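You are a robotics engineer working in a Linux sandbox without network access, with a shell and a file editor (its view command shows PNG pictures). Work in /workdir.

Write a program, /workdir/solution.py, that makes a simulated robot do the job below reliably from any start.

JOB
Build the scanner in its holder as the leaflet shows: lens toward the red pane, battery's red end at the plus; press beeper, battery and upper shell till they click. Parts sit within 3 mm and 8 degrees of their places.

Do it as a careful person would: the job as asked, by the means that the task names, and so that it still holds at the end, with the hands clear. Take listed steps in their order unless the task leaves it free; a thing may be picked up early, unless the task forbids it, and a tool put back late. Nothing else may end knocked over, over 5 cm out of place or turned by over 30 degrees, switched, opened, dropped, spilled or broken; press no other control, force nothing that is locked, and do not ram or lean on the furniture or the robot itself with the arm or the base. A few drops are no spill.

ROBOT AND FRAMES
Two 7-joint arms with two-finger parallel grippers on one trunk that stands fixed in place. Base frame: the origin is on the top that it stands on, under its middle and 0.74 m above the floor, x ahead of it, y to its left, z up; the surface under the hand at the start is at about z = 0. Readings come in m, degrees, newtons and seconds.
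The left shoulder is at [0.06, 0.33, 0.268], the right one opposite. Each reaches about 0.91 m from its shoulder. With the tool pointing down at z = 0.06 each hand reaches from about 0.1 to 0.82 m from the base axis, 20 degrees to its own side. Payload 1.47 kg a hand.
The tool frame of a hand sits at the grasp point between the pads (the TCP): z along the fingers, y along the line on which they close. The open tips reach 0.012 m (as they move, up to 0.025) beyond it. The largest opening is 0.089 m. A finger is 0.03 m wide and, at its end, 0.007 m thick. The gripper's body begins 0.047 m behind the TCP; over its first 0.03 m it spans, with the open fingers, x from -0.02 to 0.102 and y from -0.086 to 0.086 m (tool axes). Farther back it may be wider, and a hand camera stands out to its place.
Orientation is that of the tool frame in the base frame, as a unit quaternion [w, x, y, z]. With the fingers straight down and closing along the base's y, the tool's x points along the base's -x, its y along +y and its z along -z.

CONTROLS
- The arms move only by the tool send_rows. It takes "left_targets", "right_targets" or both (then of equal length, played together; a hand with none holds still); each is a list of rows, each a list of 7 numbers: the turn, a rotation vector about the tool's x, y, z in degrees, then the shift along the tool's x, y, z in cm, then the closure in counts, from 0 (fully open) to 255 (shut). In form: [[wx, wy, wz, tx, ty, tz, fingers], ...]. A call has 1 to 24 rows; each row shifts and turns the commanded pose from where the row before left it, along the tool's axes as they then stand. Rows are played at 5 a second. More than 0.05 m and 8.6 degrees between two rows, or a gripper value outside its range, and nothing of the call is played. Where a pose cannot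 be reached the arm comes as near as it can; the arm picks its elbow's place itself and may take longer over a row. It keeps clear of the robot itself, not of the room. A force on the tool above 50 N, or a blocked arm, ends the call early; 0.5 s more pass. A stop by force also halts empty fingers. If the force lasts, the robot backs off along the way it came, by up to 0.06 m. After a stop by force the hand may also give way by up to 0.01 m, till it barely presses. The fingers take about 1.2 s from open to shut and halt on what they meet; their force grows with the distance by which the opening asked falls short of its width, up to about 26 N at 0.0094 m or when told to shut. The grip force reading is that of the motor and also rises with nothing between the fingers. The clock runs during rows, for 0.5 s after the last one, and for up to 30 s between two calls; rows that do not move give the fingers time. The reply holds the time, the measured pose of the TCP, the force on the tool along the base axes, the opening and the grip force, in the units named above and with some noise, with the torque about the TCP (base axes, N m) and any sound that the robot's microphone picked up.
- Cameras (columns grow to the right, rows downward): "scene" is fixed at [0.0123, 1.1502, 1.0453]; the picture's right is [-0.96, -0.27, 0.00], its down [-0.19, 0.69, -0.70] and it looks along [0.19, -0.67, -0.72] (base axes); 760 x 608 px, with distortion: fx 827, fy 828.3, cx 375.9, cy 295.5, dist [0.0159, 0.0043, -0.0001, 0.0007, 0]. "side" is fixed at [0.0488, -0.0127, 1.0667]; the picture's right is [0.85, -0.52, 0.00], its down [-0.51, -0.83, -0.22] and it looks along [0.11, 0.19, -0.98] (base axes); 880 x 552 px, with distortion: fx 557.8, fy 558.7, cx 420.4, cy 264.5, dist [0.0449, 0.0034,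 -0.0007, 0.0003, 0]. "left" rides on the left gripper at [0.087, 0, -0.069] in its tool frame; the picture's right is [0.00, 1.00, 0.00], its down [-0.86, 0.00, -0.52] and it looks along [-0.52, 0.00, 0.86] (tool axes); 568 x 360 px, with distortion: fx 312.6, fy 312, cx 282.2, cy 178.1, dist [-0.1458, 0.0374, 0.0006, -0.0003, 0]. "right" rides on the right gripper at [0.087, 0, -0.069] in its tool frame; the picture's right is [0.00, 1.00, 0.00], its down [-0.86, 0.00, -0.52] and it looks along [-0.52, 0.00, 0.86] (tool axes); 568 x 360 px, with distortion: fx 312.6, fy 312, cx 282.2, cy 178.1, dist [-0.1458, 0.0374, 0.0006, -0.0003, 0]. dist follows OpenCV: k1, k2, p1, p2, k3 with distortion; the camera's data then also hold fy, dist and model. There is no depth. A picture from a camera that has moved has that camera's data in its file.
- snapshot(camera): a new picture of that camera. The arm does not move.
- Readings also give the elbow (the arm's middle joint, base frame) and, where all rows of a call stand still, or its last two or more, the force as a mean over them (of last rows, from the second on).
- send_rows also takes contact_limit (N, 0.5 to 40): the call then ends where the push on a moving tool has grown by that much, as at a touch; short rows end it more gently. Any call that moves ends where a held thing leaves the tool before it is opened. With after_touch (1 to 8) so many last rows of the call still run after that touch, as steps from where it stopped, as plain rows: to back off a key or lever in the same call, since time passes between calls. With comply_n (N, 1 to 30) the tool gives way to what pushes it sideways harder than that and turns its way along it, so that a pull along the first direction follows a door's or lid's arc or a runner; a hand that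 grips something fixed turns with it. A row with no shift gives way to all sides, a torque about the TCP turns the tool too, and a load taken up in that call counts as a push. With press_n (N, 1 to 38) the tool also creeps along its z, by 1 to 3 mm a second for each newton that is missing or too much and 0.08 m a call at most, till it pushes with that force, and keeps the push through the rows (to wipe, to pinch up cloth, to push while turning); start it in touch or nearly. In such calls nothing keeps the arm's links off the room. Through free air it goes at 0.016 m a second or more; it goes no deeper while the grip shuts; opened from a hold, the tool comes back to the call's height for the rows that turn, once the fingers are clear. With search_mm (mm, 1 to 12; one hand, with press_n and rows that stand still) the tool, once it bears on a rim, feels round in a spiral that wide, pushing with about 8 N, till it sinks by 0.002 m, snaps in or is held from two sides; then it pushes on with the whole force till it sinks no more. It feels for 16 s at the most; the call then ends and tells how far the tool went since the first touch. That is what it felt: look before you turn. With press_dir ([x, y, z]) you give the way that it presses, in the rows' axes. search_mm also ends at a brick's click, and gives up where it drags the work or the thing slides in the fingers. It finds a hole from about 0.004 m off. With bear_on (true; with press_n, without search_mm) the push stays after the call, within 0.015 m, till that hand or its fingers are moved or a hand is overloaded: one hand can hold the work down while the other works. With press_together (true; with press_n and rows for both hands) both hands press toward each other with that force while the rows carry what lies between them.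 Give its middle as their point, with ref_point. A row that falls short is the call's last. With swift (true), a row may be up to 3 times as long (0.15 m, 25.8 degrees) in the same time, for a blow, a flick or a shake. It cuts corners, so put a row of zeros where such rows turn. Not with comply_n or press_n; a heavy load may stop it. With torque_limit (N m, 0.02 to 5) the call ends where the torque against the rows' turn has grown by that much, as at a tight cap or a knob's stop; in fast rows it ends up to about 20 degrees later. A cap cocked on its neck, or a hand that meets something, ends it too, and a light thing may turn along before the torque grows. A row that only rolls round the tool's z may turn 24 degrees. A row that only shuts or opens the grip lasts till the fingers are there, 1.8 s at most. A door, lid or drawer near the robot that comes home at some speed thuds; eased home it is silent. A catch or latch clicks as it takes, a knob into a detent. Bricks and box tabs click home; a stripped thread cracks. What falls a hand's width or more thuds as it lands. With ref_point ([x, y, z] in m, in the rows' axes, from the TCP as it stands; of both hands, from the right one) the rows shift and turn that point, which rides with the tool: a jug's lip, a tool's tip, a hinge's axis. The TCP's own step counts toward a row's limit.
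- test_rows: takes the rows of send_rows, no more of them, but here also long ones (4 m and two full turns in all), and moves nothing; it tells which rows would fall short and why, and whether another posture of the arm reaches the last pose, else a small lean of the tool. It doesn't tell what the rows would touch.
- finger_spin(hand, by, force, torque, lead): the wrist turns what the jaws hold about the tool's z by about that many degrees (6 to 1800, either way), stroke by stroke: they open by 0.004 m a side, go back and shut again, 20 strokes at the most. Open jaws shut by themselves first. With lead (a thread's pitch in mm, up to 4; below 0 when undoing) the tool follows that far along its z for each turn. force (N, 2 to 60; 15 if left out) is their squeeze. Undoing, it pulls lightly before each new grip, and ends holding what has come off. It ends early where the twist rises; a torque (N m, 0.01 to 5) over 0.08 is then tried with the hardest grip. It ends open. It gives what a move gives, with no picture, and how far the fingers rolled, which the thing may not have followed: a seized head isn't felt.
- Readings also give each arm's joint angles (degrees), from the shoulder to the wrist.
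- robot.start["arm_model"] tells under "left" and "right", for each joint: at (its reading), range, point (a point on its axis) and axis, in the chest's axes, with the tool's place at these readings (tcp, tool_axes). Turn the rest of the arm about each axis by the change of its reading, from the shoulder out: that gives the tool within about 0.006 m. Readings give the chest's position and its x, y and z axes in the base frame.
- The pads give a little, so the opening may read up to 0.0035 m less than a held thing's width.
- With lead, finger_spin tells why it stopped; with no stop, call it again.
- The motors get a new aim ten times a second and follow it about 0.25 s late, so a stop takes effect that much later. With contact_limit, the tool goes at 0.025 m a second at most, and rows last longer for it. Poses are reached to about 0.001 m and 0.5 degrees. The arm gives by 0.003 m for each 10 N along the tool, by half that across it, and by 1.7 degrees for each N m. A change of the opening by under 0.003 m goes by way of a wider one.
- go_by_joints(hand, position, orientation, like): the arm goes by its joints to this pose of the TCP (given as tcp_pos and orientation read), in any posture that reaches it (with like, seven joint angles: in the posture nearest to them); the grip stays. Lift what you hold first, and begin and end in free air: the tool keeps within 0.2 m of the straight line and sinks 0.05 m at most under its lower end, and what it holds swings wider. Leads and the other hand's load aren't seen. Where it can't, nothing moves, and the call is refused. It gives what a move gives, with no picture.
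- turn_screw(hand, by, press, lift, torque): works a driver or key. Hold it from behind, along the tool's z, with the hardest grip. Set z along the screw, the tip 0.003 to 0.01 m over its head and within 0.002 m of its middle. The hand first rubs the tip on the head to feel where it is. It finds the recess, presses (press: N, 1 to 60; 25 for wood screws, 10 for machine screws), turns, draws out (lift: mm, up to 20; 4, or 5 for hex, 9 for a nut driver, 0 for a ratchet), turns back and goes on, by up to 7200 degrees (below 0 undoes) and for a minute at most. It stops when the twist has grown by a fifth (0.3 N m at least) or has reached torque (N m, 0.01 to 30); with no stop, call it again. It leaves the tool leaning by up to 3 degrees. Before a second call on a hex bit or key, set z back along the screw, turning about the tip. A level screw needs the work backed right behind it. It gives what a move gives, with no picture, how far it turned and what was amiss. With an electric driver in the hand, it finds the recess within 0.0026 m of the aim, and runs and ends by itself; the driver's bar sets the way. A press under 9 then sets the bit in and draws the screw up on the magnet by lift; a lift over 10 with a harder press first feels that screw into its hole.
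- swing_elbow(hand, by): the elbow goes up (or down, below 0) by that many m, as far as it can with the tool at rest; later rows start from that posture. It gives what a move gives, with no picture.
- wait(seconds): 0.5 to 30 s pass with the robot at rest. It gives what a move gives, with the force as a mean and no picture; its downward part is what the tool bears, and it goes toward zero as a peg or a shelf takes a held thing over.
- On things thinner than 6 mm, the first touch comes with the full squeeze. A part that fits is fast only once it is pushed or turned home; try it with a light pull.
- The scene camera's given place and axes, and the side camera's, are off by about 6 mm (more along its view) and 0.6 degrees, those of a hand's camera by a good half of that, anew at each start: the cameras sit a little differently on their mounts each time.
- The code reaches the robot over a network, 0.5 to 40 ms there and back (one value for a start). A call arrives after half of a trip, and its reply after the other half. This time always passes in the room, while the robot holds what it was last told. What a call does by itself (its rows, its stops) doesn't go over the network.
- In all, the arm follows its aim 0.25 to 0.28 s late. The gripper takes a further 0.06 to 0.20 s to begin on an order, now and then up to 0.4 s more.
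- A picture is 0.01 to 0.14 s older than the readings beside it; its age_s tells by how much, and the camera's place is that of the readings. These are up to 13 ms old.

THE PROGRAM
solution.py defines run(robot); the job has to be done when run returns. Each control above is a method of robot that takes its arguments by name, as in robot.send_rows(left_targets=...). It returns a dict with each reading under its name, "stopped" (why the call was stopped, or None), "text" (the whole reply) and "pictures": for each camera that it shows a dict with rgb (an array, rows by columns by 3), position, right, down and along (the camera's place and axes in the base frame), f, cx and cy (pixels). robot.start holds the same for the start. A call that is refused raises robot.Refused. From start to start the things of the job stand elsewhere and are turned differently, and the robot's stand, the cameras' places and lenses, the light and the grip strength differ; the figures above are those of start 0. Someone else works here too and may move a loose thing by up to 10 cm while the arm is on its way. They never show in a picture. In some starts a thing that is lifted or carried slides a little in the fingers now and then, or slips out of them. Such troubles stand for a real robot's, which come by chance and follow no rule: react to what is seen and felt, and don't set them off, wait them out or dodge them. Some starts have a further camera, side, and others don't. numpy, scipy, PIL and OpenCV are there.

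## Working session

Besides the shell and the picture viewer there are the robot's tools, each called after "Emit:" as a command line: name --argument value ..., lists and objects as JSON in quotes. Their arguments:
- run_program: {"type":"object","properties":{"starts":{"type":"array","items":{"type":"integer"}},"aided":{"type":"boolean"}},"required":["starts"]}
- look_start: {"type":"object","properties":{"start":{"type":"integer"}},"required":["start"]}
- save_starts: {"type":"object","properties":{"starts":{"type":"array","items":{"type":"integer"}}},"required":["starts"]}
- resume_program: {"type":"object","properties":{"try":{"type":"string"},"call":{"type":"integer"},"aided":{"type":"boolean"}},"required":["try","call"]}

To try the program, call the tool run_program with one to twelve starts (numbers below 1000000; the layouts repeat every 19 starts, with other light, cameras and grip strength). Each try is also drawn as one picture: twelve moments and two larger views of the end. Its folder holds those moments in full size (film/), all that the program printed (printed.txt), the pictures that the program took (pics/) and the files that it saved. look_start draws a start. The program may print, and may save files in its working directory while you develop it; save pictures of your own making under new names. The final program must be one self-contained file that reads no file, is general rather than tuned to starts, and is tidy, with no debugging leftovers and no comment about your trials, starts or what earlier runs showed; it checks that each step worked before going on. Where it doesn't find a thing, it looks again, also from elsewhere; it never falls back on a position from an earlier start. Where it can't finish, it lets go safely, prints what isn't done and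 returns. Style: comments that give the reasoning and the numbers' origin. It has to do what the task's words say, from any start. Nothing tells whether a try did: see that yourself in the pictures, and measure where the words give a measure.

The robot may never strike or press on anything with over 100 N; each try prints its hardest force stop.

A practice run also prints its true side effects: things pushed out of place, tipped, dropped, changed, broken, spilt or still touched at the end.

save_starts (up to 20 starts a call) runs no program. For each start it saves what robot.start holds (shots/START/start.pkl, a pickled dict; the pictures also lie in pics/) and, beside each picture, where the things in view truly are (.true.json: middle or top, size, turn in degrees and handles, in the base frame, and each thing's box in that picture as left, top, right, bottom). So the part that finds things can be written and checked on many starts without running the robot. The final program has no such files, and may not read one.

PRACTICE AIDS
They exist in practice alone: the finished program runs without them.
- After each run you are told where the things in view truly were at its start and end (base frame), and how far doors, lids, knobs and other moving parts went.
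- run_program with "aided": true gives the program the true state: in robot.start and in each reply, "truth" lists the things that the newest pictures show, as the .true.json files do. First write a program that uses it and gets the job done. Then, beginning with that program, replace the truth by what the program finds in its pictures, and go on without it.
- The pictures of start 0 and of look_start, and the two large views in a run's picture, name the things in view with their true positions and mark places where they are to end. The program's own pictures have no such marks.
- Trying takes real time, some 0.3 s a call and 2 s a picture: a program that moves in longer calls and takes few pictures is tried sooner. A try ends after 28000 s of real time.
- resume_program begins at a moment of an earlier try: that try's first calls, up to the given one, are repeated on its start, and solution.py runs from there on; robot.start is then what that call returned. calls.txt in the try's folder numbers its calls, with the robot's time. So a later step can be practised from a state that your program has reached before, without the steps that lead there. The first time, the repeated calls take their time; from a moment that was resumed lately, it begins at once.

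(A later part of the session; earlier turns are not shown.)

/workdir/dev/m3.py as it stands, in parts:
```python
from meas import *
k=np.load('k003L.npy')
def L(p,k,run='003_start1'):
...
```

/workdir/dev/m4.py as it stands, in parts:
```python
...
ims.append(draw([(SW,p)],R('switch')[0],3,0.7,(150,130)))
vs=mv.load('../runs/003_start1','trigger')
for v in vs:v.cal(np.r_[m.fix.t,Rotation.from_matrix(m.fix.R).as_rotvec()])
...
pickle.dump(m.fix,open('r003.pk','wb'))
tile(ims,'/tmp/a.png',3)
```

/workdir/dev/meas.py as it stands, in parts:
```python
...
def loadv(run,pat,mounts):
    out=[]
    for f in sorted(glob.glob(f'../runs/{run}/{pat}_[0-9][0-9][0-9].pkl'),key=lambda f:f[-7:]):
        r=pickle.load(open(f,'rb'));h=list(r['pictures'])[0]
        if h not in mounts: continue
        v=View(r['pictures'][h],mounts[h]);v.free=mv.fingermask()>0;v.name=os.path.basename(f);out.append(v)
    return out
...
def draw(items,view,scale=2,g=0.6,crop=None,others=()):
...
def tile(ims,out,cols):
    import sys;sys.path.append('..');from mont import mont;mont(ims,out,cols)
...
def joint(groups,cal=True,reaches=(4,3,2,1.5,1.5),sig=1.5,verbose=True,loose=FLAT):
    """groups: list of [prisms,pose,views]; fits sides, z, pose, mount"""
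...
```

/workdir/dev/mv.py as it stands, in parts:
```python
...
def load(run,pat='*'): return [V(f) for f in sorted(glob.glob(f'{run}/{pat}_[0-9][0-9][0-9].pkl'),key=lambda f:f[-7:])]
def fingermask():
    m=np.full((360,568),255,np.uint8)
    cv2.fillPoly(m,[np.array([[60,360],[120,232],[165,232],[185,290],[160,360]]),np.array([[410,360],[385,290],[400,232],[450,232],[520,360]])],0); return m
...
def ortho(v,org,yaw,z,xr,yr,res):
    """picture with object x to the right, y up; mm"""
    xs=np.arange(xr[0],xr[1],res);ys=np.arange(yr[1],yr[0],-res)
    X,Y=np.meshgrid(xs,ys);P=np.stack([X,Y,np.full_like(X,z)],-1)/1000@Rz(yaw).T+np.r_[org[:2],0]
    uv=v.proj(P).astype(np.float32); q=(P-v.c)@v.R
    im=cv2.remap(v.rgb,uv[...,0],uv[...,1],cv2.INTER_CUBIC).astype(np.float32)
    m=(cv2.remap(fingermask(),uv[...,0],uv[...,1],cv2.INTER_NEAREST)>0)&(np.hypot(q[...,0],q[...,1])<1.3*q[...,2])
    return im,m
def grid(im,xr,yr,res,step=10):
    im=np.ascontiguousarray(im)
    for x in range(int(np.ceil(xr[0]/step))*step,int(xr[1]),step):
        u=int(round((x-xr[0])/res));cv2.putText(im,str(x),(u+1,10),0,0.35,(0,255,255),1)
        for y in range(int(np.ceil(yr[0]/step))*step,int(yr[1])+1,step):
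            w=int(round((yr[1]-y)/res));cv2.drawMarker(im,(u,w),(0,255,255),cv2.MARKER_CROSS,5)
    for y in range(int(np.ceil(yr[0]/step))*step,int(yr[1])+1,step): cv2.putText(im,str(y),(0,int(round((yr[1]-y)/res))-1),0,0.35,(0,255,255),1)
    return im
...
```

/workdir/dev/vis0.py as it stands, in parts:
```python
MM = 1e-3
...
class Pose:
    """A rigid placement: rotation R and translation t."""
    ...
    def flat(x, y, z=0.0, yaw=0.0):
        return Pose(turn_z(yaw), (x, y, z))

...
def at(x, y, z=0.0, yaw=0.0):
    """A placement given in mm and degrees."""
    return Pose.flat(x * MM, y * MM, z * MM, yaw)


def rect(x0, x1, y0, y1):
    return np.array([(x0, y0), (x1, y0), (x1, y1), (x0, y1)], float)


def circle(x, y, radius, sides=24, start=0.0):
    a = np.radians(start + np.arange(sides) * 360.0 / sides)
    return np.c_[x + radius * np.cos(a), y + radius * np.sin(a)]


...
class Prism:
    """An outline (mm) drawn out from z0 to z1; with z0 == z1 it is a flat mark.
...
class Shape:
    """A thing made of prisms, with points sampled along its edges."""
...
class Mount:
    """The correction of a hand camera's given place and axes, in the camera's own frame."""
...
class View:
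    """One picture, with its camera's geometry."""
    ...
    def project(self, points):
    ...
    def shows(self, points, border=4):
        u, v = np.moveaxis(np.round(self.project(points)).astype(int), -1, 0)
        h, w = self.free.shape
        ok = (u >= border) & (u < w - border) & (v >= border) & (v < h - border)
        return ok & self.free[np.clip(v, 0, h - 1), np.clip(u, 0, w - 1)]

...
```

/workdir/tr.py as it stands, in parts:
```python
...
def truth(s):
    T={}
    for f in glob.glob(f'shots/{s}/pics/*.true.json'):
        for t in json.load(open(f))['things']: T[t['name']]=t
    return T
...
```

Emit:
run_program --starts '[17]'

```text
start 17: the program crashed; ended at 59 s after 57 calls; force stops 0; side effects: none; picture: runs/005_start17/film.png
truly, at the start (base frame, m): lower scanner shell middle [0.191, 0.226, 0.011], turned -88.0 degrees; red scanner pane middle [0.213, -0.172, 0.02], turned -81.0 degrees; green lamp lens middle [0.258, -0.165, 0.02], turned -81.0 degrees; charging contact plate middle [0.302, -0.157, 0.02], turned -81.0 degrees; scan engine middle [0.315, -0.086, 0.011], turned -55.0 degrees; green circuit board middle [0.116, -0.18, 0.009], turned -43.0 degrees; white trigger switch middle [0.376, -0.127, 0.011], turned -55.0 degrees; orange trigger middle [0.21, -0.303, 0.011], turned 123.0 degrees; black beeper middle [0.173, -0.054, 0.008], turned -42.0 degrees; blue battery middle [0.266, -0.217, 0.017], turned -81.0 degrees; upper scanner shell middle [0.299, 0.455, 0.009], turned -80.0 degrees; leaflet middle [0.554, 0.051, 0.133], turned -97.0 degrees; small parts rack middle [0.261, -0.189, 0.008], turned -81.0 degrees
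truly, at the end (base frame, m): lower scanner shell middle [0.191, 0.226, 0.011], turned -88.0 degrees; red scanner pane middle [0.213, -0.172, 0.02], turned -81.0 degrees; green lamp lens middle [0.258, -0.165, 0.02], turned -81.0 degrees; charging contact plate middle [0.302, -0.157, 0.02], turned -81.0 degrees; scan engine middle [0.315, -0.086, 0.011], turned -55.0 degrees; green circuit board middle [0.116, -0.18, 0.009], turned -43.0 degrees; white trigger switch middle [0.376, -0.127, 0.011], turned -55.0 degrees; orange trigger middle [0.21, -0.303, 0.011], turned 123.0 degrees; black beeper middle [0.173, -0.054, 0.008], turned -42.0 degrees; blue battery middle [0.266, -0.217, 0.017], turned -81.0 degrees; upper scanner shell middle [0.299, 0.455, 0.009], turned -80.0 degrees; small parts rack middle [0.261, -0.189, 0.008], turned -81.0 degrees; leaflet middle [0.554, 0.051, 0.133], turned -97.0 degrees
00. 250.] (3.47, 3.8) want [-55.2 -28.3   0.3 139.9   0.2  68.4   5. ] dq [-0.2 -0.2  0.1  0.3  0.1 -0.3 -0.4] err [-0.2  0.1 -0.4]
go [ 400. -330.   60.] (2.57, 3.5) want [  0.1  -5.2  -0.1 155.2  -0.   30.    0. ] dq [ 4.  -0.1 -4.2 -0.  -0.7  0.1  0.4] err [-0.2 -0.3  0.2]
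wait [ 400.  -329.9   60. ]
wait [ 400.  -329.9   60. ]
0 [ 400.  -329.9   60. ] [ 400.  -329.9   60. ] (0.67, 0.7)
0 [ 400.  -329.9   60. ] [ 400.  -329.9   60. ] (0.66, 0.7)
0.02 [ 400.  -329.9   60. ] [ 400.  -329.9   60. ] (1.48, 0.7)
0.02 [ 400.  -329.9   60. ] [ 400.  -329.9   60. ] (0.67, 0.8)
0.05 [ 400.6 -330.7   60.1] [ 400.6 -330.6   60.1] (0.65, 0.7)
-0.1 [ 399.8 -329.8   59.6] [ 399.9 -329.9   59.7] (1.53, 0.7)
1 [ 409.7 -329.2   60. ] [ 409.5 -329.8   59.9] (0.68, 0.7)
-1 [ 400.3 -329.7   59.6] [ 400.4 -329.7   59.6] (0.7, 0.8)
touch 0 0.0888 [ 400.2 -330.1   12.5] [0.1, 0.3, 1.2] 12.4 [0.1, -1.0, 0.8] (2.58, 3.2) [  4.1   4.6  -4.1 155.8   1.   19.7  -1. ]
stopped in row 13 (right hand): the force on the tool changed by as much as was asked; the commanded pose now lies on the row's line, as far along as the tool got
touch 100 0.054 [ 400.2 -329.7   22.5] [0.2, 0.5, -0.8] 22.5 [0.6, 0.7, 0.6] (1.57, 1.9) [  4.2   2.5  -4.1 155.7   0.5  21.8  -0.5]
touch 150 0.0368 [ 399.4 -329.7   24.6] [-0.6, 0.7, 0.6] 24.6 [-0.1, -0.1, -0.2] (1.59, 1.9) [  4.2   1.9  -4.1 155.9   0.4  22.2  -0.3]
touch 190 0.0228 [ 399.6 -330.1   25.3] [0.6, 0.1, -0.6] 25.3 [0.6, -1.0, 0.4] (1.07, 1.3) [  4.1   1.7  -4.1 155.9   0.3  22.3  -0.4]
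touch 225 0.01 [ 399.2 -330.4   25. ] [-1.2, 0.3, 0.5] 25.0 [0.1, -0.7, 0.2] (1.4, 1.5) [  4.1   1.7  -4.1 156.    0.3  22.2  -0.4]
touch 250 0.0016 [ 400.4 -330.3   24.7] [0.1, -0.3, 0.9] 24.7 [-0.5, 0.3, 1.1] (1.38, 1.6) [  4.1   2.   -4.1 155.8   0.3  22.1  -0.4]
Traceback (most recent call last):
  File "solution.py", line 505, in run
    down_to(0.13,250);go(A,hand_pose([x,y,0.13],h));touch(250)
                      ~~^^^^^^^^^^^^^^^^^^^^^^^^^^^
  File "solution.py", line 481, in go
    try: C.call('go_by_joints',hand=A.name,position=p.t.tolist(),orientation=[w,x,y,z],like=q[0].tolist())
                                                                                            ~^^^
IndexError: index 0 is out of bounds for axis 0 with size 0
```

```bash
cd /workdir; head -c 2500 runs/005_start17/printed.txt
```

```text
go [250. 600. 250.] (3.47, 3.8) want [-55.2 -28.3   0.3 139.9   0.2  68.4   5. ] dq [-0.2 -0.2  0.1  0.3  0.1 -0.3 -0.4] err [-0.2  0.1 -0.4]
go [ 400. -330.   60.] (2.57, 3.5) want [  0.1  -5.2  -0.1 155.2  -0.   30.    0. ] dq [ 4.  -0.1 -4.2 -0.  -0.7  0.1  0.4] err [-0.2 -0.3  0.2]
wait [ 400.  -329.9   60. ]
wait [ 400.  -329.9   60. ]
0 [ 400.  -329.9   60. ] [ 400.  -329.9   60. ] (0.67, 0.7)
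0 [ 400.  -329.9   60. ] [ 400.  -329.9   60. ] (0.66, 0.7)
0.02 [ 400.  -329.9   60. ] [ 400.  -329.9   60. ] (1.48, 0.7)
0.02 [ 400.  -329.9   60. ] [ 400.  -329.9   60. ] (0.67, 0.8)
0.05 [ 400.6 -330.7   60.1] [ 400.6 -330.6   60.1] (0.65, 0.7)
-0.1 [ 399.8 -329.8   59.6] [ 399.9 -329.9   59.7] (1.53, 0.7)
1 [ 409.7 -329.2   60. ] [ 409.5 -329.8   59.9] (0.68, 0.7)
-1 [ 400.3 -329.7   59.6] [ 400.4 -329.7   59.6] (0.7, 0.8)
touch 0 0.0888 [ 400.2 -330.1   12.5] [0.1, 0.3, 1.2] 12.4 [0.1, -1.0, 0.8] (2.58, 3.2) [  4.1   4.6  -4.1 155.8   1.   19.7  -1. ]
stopped in row 13 (right hand): the force on the tool changed by as much as was asked; the commanded pose now lies on the row's line, as far along as the tool got
touch 100 0.054 [ 400.2 -329.7   22.5] [0.2, 0.5, -0.8] 22.5 [0.6, 0.7, 0.6] (1.57, 1.9) [  4.2   2.5  -4.1 155.7   0.5  21.8  -0.5]
touch 150 0.0368 [ 399.4 -329.7   24.6] [-0.6, 0.7, 0.6] 24.6 [-0.1, -0.1, -0.2] (1.59, 1.9) [  4.2   1.9  -4.1 155.9   0.4  22.2  -0.3]
touch 190 0.0228 [ 399.6 -330.1   25.3] [0.6, 0.1, -0.6] 25.3 [0.6, -1.0, 0.4] (1.07, 1.3) [  4.1   1.7  -4.1 155.9   0.3  22.3  -0.4]
touch 225 0.01 [ 399.2 -330.4   25. ] [-1.2, 0.3, 0.5] 25.0 [0.1, -0.7, 0.2] (1.4, 1.5) [  4.1   1.7  -4.1 156.    0.3  22.2  -0.4]
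touch 250 0.0016 [ 400.4 -330.3   24.7] [0.1, -0.3, 0.9] 24.7 [-0.5, 0.3, 1.1] (1.38, 1.6) [  4.1   2.   -4.1 155.8   0.3  22.1  -0.4]
Traceback (most recent call last):
  File "solution.py", line 505, in run
    down_to(0.13,250);go(A,hand_pose([x,y,0.13],h));touch(250)
                      ~~^^^^^^^^^^^^^^^^^^^^^^^^^^^
  File "solution.py", line 481, in go
    try: C.call('go_by_joints',hand=A.name,position=p.t.tolist(),orientation=[w,x,y,z],like=q[0].tolist())
                                                                                            ~^^^
IndexError: index 0 is out of bounds for axis 0 wi
```

```bash
cd /workdir/dev; cat > m7.py <<'E'
from meas import *
k=np.load('k003L.npy')
vs=mv.load('../runs/003_start1','lower*')
for v in vs:v.cal(k)
O=[.19486,.18131];Y=-98.95
top=[v for v in vs if 'top' in v.name]
def st(vs,yaw,z,xr,yr,res):
    S=0;N=0
    for v in vs:
        im,m=mv.ortho(v,O,Y+yaw,z,xr,yr,res);g=np.log(np.clip(im.mean(2),0,255)+8);g=g-cv2.GaussianBlur(g,(0,0),3/res);S=S+g*m;N=N+m
    im=np.clip(128+300*S/np.maximum(N,1),0,255).astype(np.uint8);im=mv.grid(cv2.cvtColor(im,cv2.COLOR_GRAY2BGR),xr,yr,res,5);cv2.putText(im,f'z={z}',(30,30),0,0.6,(0,0,255),2);return im
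h=[top[0],top[1]]
tile([st(h,-15,z,(-68,42),(26,80),0.1) for z in (15.8,10)],'/tmp/a.png',1)
tile([st(top[2:4],0,z,(-2,42),(-30,32),0.1) for z in (15.8,10)]+[st(top[4:6],0,z,(-4,46),(-91,-45),0.1) for z in (15.8,)],'/tmp/b.png',3)
E
python3 m7.py
```

```text
(no output)
```

View /tmp/a.png

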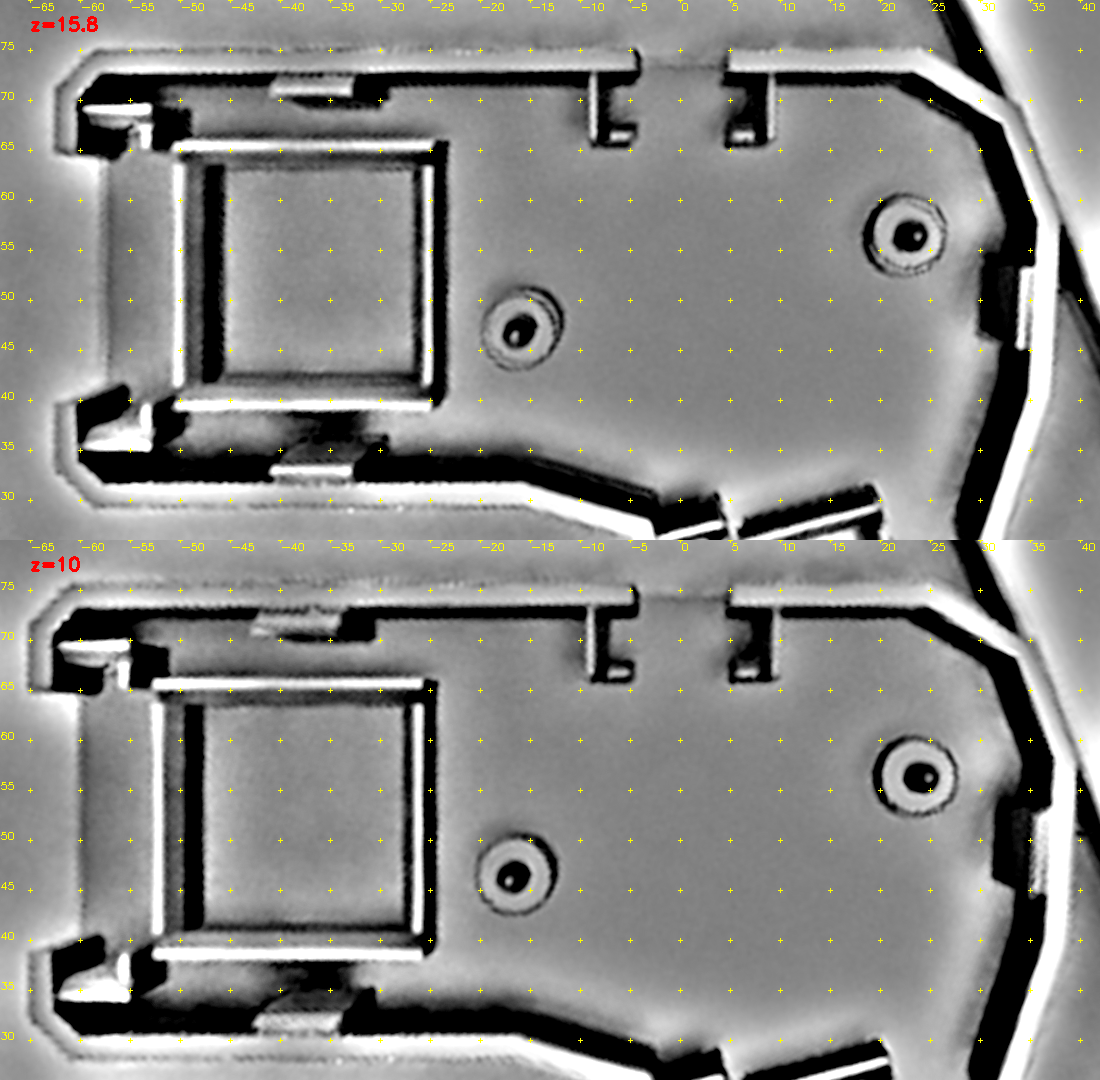

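View /tmp/b.png

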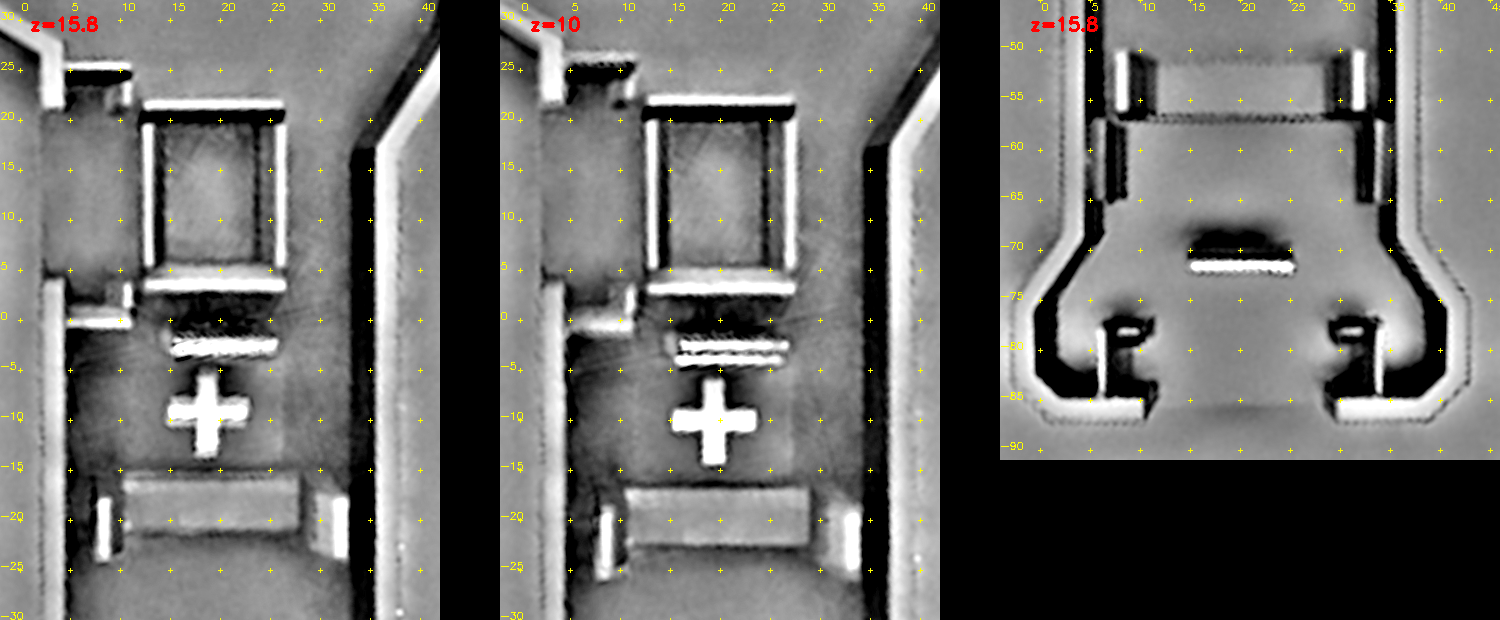

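```bash
cd /workdir/dev; cat > m8.py <<'E'
from meas import *
G2,fix=pickle.load(open('h2.pk','rb'));m=Mount();m.fix=fix
vs=loadv('003_start1','lower*',{'left':m})
LS,p=G2[1];Hd=at(0,0,0,-15)
def R(x0,x1,y0,y1,z,place=Pose(),e='t'): return Prism(rect(x0,x1,y0,y1),4,z,edges=e,place=place)
X=[R(-52.6,-51.4,39.5,65,12,Hd),R(-26.4,-25.2,39.5,65,12,Hd),R(-52,-26,65,66.2,12,Hd),R(-52,-26,38.4,39.6,12,Hd),
 R(-60,-53.5,68.5,69.7,15.5,Hd),R(-60,-53.5,35,36.2,15.5,Hd),R(-54.2,-53.2,65,68,15.5,Hd),R(-9.2,-8,66,72.5,15.5,Hd),R(8.2,9.4,66,72.5,15.5,Hd),
 Prism(circle(-16.6,46.5,3.9),4,9,edges='t',place=Hd),Prism(circle(23.6,56.2,3.9),4,9,edges='t',place=Hd),Prism(circle(-16.6,46.5,1.9),9,11,edges='b',place=Hd),Prism(circle(23.6,56.2,1.9),9,11,edges='b',place=Hd),
 R(4.5,11,25,26,15.5),R(4.5,11,-0.8,0.3,15.5),R(12.6,13.7,4.5,20.5,12),R(26.2,27.3,4.5,20.5,12),R(12.6,27.3,21.3,22.4,12),R(12.6,27.3,2.8,3.9,12),
 R(15,25,-4.3,-3,20,e='tu'),R(15,25,-72,-70.7,20,e='tu'),R(7.8,9,-23.5,-17.5,17),R(31,32.2,-23.5,-17.5,17),R(7.8,9,-56.5,-50.5,17),R(31,32.2,-56.5,-50.5,17),R(11,29,-23.5,-17.5,7),R(5.7,6.7,-84.5,-78,15.5),R(33.3,34.3,-84.5,-78,15.5)]
G=[[LS+X,p,vs]]
joint(G,cal=False,reaches=(2,1.5,1.5,1.2,1.2,1.2),loose=[1e-3]*6,verbose=False)
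for k,q in enumerate(G[0][0][len(LS):]):
    v=q.v/MM;print(k,'z',round(q.z0/MM,1),round(q.z1/MM,1),'mid',v.mean(0),'size',np.ptp(v,axis=0))
sh=Shape(G[0][0]);tile([draw([(sh,p)],vs[i],3,0.45,(300,250)) for i in (4,11)],'/tmp/a.png',2)
E
python3 m8.py
```

```text
median 0.285 mount [-0.25 -2.59  8.52] [-0.17 -0.02 -0.23]
[194.86 181.31  -0.  ] yaw -98.95 tilt 0.00
0 z 4.0 12.0 mid [-51.6   52.21] size [ 0.88 25.72]
1 z 4.0 11.9 mid [-25.91  52.25] size [ 0.97 25.81]
2 z 4.0 12.0 mid [-38.81  65.64] size [26.7   0.98]
3 z 4.0 11.9 mid [-38.8  38.9] size [26.65  1.04]
4 z 4.0 15.0 mid [-56.94  69.22] size [7.   0.87]
5 z 4.0 15.0 mid [-56.89  35.31] size [6.99 0.91]
6 z 4.0 15.0 mid [-53.83  66.45] size [0.93 2.41]
7 z 4.0 14.9 mid [-8.81 69.69] size [0.88 7.01]
8 z 4.0 14.9 mid [ 9.11 69.54] size [0.78 6.77]
9 z 4.0 7.9 mid [-16.78  46.36] size [7.51 7.56]
10 z 4.0 7.9 mid [24.08 56.26] size [7.33 7.56]
11 z 8.0 11.0 mid [-16.85  46.25] size [3.06 3.18]
12 z 8.0 11.0 mid [24.11 56.28] size [3.42 3.02]
13 z 4.0 14.8 mid [ 7.6  25.52] size [6.99 0.74]
14 z 4.0 14.9 mid [ 7.85 -0.41] size [6.7  0.85]
15 z 4.0 10.8 mid [13.13 12.55] size [ 0.92 17.68]
16 z 4.0 10.8 mid [26.88 12.58] size [ 0.96 14.68]
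17 z 4.0 10.9 mid [20.   21.92] size [14.65  0.96]
18 z 4.0 10.9 mid [20.03  3.2 ] size [14.51  0.97]
19 z 4.0 19.7 mid [19.99 -3.2 ] size [10.17  1.28]
20 z 4.0 19.7 mid [ 20.03 -71.5 ] size [10.15  0.72]
21 z 4.0 17.4 mid [  8.26 -20.45] size [1.21 6.02]
22 z 4.0 17.4 mid [ 31.81 -20.42] size [1.2  5.94]
23 z 4.0 17.3 mid [  8.28 -53.45] size [1.24 6.07]
24 z 4.0 17.3 mid [ 31.82 -53.38] size [1.18 5.98]
25 z 4.0 6.6 mid [ 20.04 -20.4 ] size [19.01  5.83]
26 z 4.0 14.8 mid [  6.1  -81.54] size [0.85 6.81]
27 z 4.0 14.8 mid [ 34.07 -81.43] size [0.9  7.03]
```

View /tmp/a.png

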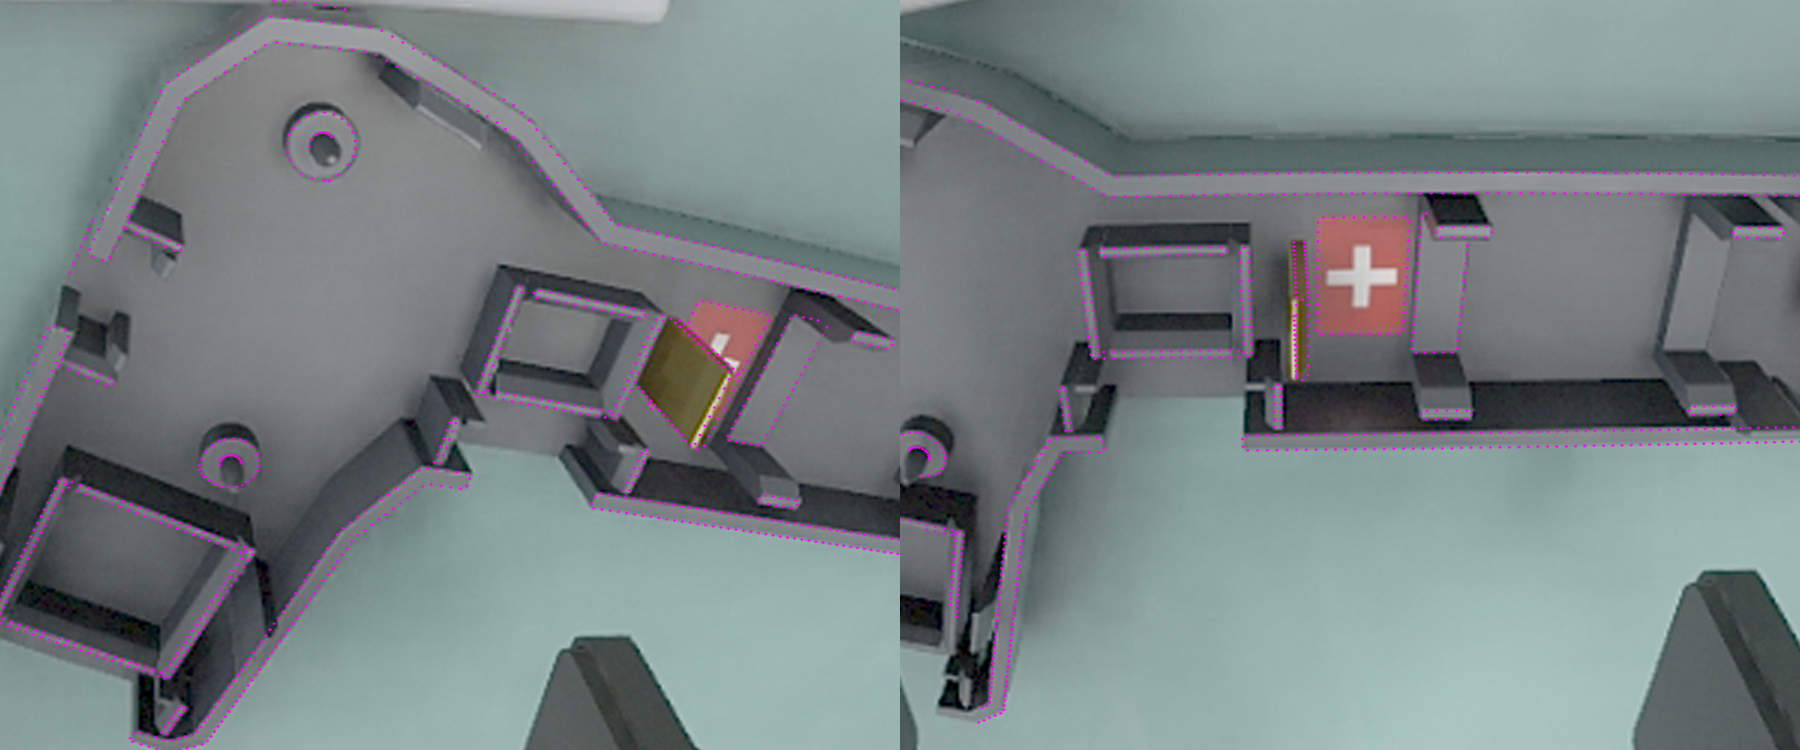

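```bash
cd /workdir/dev; cat > m9.py <<'E'
from meas import *
import sys;sys.path.append('..');os.chdir('..');from tr import truth
import collections
S=collections.defaultdict(list);ims=[]
for s in range(19):
    d=pickle.load(open(f'shots/{s}/start.pkl','rb'));T=truth(s)
    for c in ('left','right'):
        v=View(d['pictures'][c],Mount());v.free=mv.fingermask()>0
        rgb=cv2.GaussianBlur(v.rgb.astype(np.float32),(0,0),1)+4;L=np.log(rgb);ch=np.dstack([L[...,0]-L[...,1],L[...,2]-L[...,1]])
        mat=(ch[...,0]<-0.22)&(ch[...,1]>-0.25)&(ch[...,1]<0.15)&(rgb[...,1]>30)
        S['mat'].append(np.r_[np.median(ch[mat],0),np.median(rgb[mat][:,1])]);S['matlo'].append(np.r_[np.percentile(ch[mat],2,0),np.percentile(rgb[mat][:,1],2)]);S['mathi'].append(np.r_[np.percentile(ch[mat],98,0),np.percentile(rgb[mat][:,1],98)])
        def samp(n,name,loc,z):
            t=T[name];P=Pose.flat(*t['centre'][:2],0,t['yaw'])(np.r_[loc,z]*MM)
            if v.shows(P[None])[0]:
                u=np.round(v.project(P)).astype(int);S[n].append(np.r_[ch[u[1],u[0]],rgb[u[1],u[0],1]/S['mat'][-1][2]])
        samp('rack','small parts rack',(0,20),8);samp('batt','blue battery',(0,-10),22);samp('battred','blue battery',(0,26),22);samp('trig','orange trigger',(0,0),14);samp('switch','white trigger switch',(0,0),14)
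        samp('upper','upper scanner shell',(20,10),16);samp('lower','lower scanner shell',(20,-38),5);samp('beeper','black beeper',(0,0),6);samp('leaf','leaflet',(0,-85),12)
        y=(ch[...,1]<-0.7)&(abs(ch[...,0]-0.2)<0.15)
        y=cv2.erode(y.astype(np.uint8),np.ones((7,7)))>0
        if y.sum()>300:S['yellow'].append(np.r_[np.median(ch[y],0),np.median(rgb[y][:,1])/S['mat'][-1][2]])
for k,a in S.items(): print(k,len(a),'lo',np.percentile(a,5,0),'med',np.median(a,0),'hi',np.percentile(a,95,0))
ims=[]
for c in (0,100,190,250):
    r=pickle.load(open(f'runs/005_start17/fing_{c:03d}.pkl','rb'));ims.append(cv2.resize((255*(r['pictures']['right']['rgb'][180:,60:508,::-1]/255.)**.5).astype(np.uint8),None,fx=2,fy=2,interpolation=cv2.INTER_CUBIC))
tile(ims,'/tmp/a.png',2)
E
python3 m9.py
```

```text
mat 38 lo [-0.33 -0.09 83.86] med [-0.3  -0.06 98.82] hi [ -0.27  -0.03 126.26]
matlo 38 lo [-0.39 -0.11 53.3 ] med [-0.35 -0.09 68.74] hi [-0.31 -0.06 83.11]
mathi 38 lo [ -0.27  -0.07 102.43] med [ -0.24  -0.05 128.01] hi [ -0.22  -0.01 171.08]
upper 7 lo [-0.1   0.03  0.61] med [-0.06  0.06  0.63] hi [-0.03  0.08  0.72]
leaf 37 lo [-0.03 -0.11  1.34] med [ 0.   -0.08  1.62] hi [ 0.04 -0.05  1.79]
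yellow 35 lo [ 0.14 -1.22  0.78] med [ 0.16 -1.11  1.54] hi [ 0.2  -0.99  1.79]
trig 12 lo [ 0.35 -0.96  0.72] med [ 0.58 -0.67  0.96] hi [ 0.63 -0.41  1.2 ]
beeper 3 lo [-0.12 -0.17  0.23] med [-0.09 -0.12  0.3 ] hi [-0.04 -0.05  0.57]
switch 15 lo [-0.07 -0.1   0.7 ] med [-0.01 -0.07  1.78] hi [ 0.06 -0.04  2.04]
rack 8 lo [ 0.08 -0.37  1.14] med [ 0.11 -0.32  1.23] hi [ 0.19 -0.29  1.34]
battred 9 lo [ 0.75 -0.17  0.44] med [ 1.09 -0.07  0.54] hi [1.18 0.1  0.61]
lower 9 lo [-0.04 -0.    0.53] med [-0.03  0.03  0.56] hi [0.04 0.06 0.77]
batt 3 lo [-0.56  0.41  1.09] med [-0.55  0.48  1.1 ] hi [-0.38  0.52  1.12]
```

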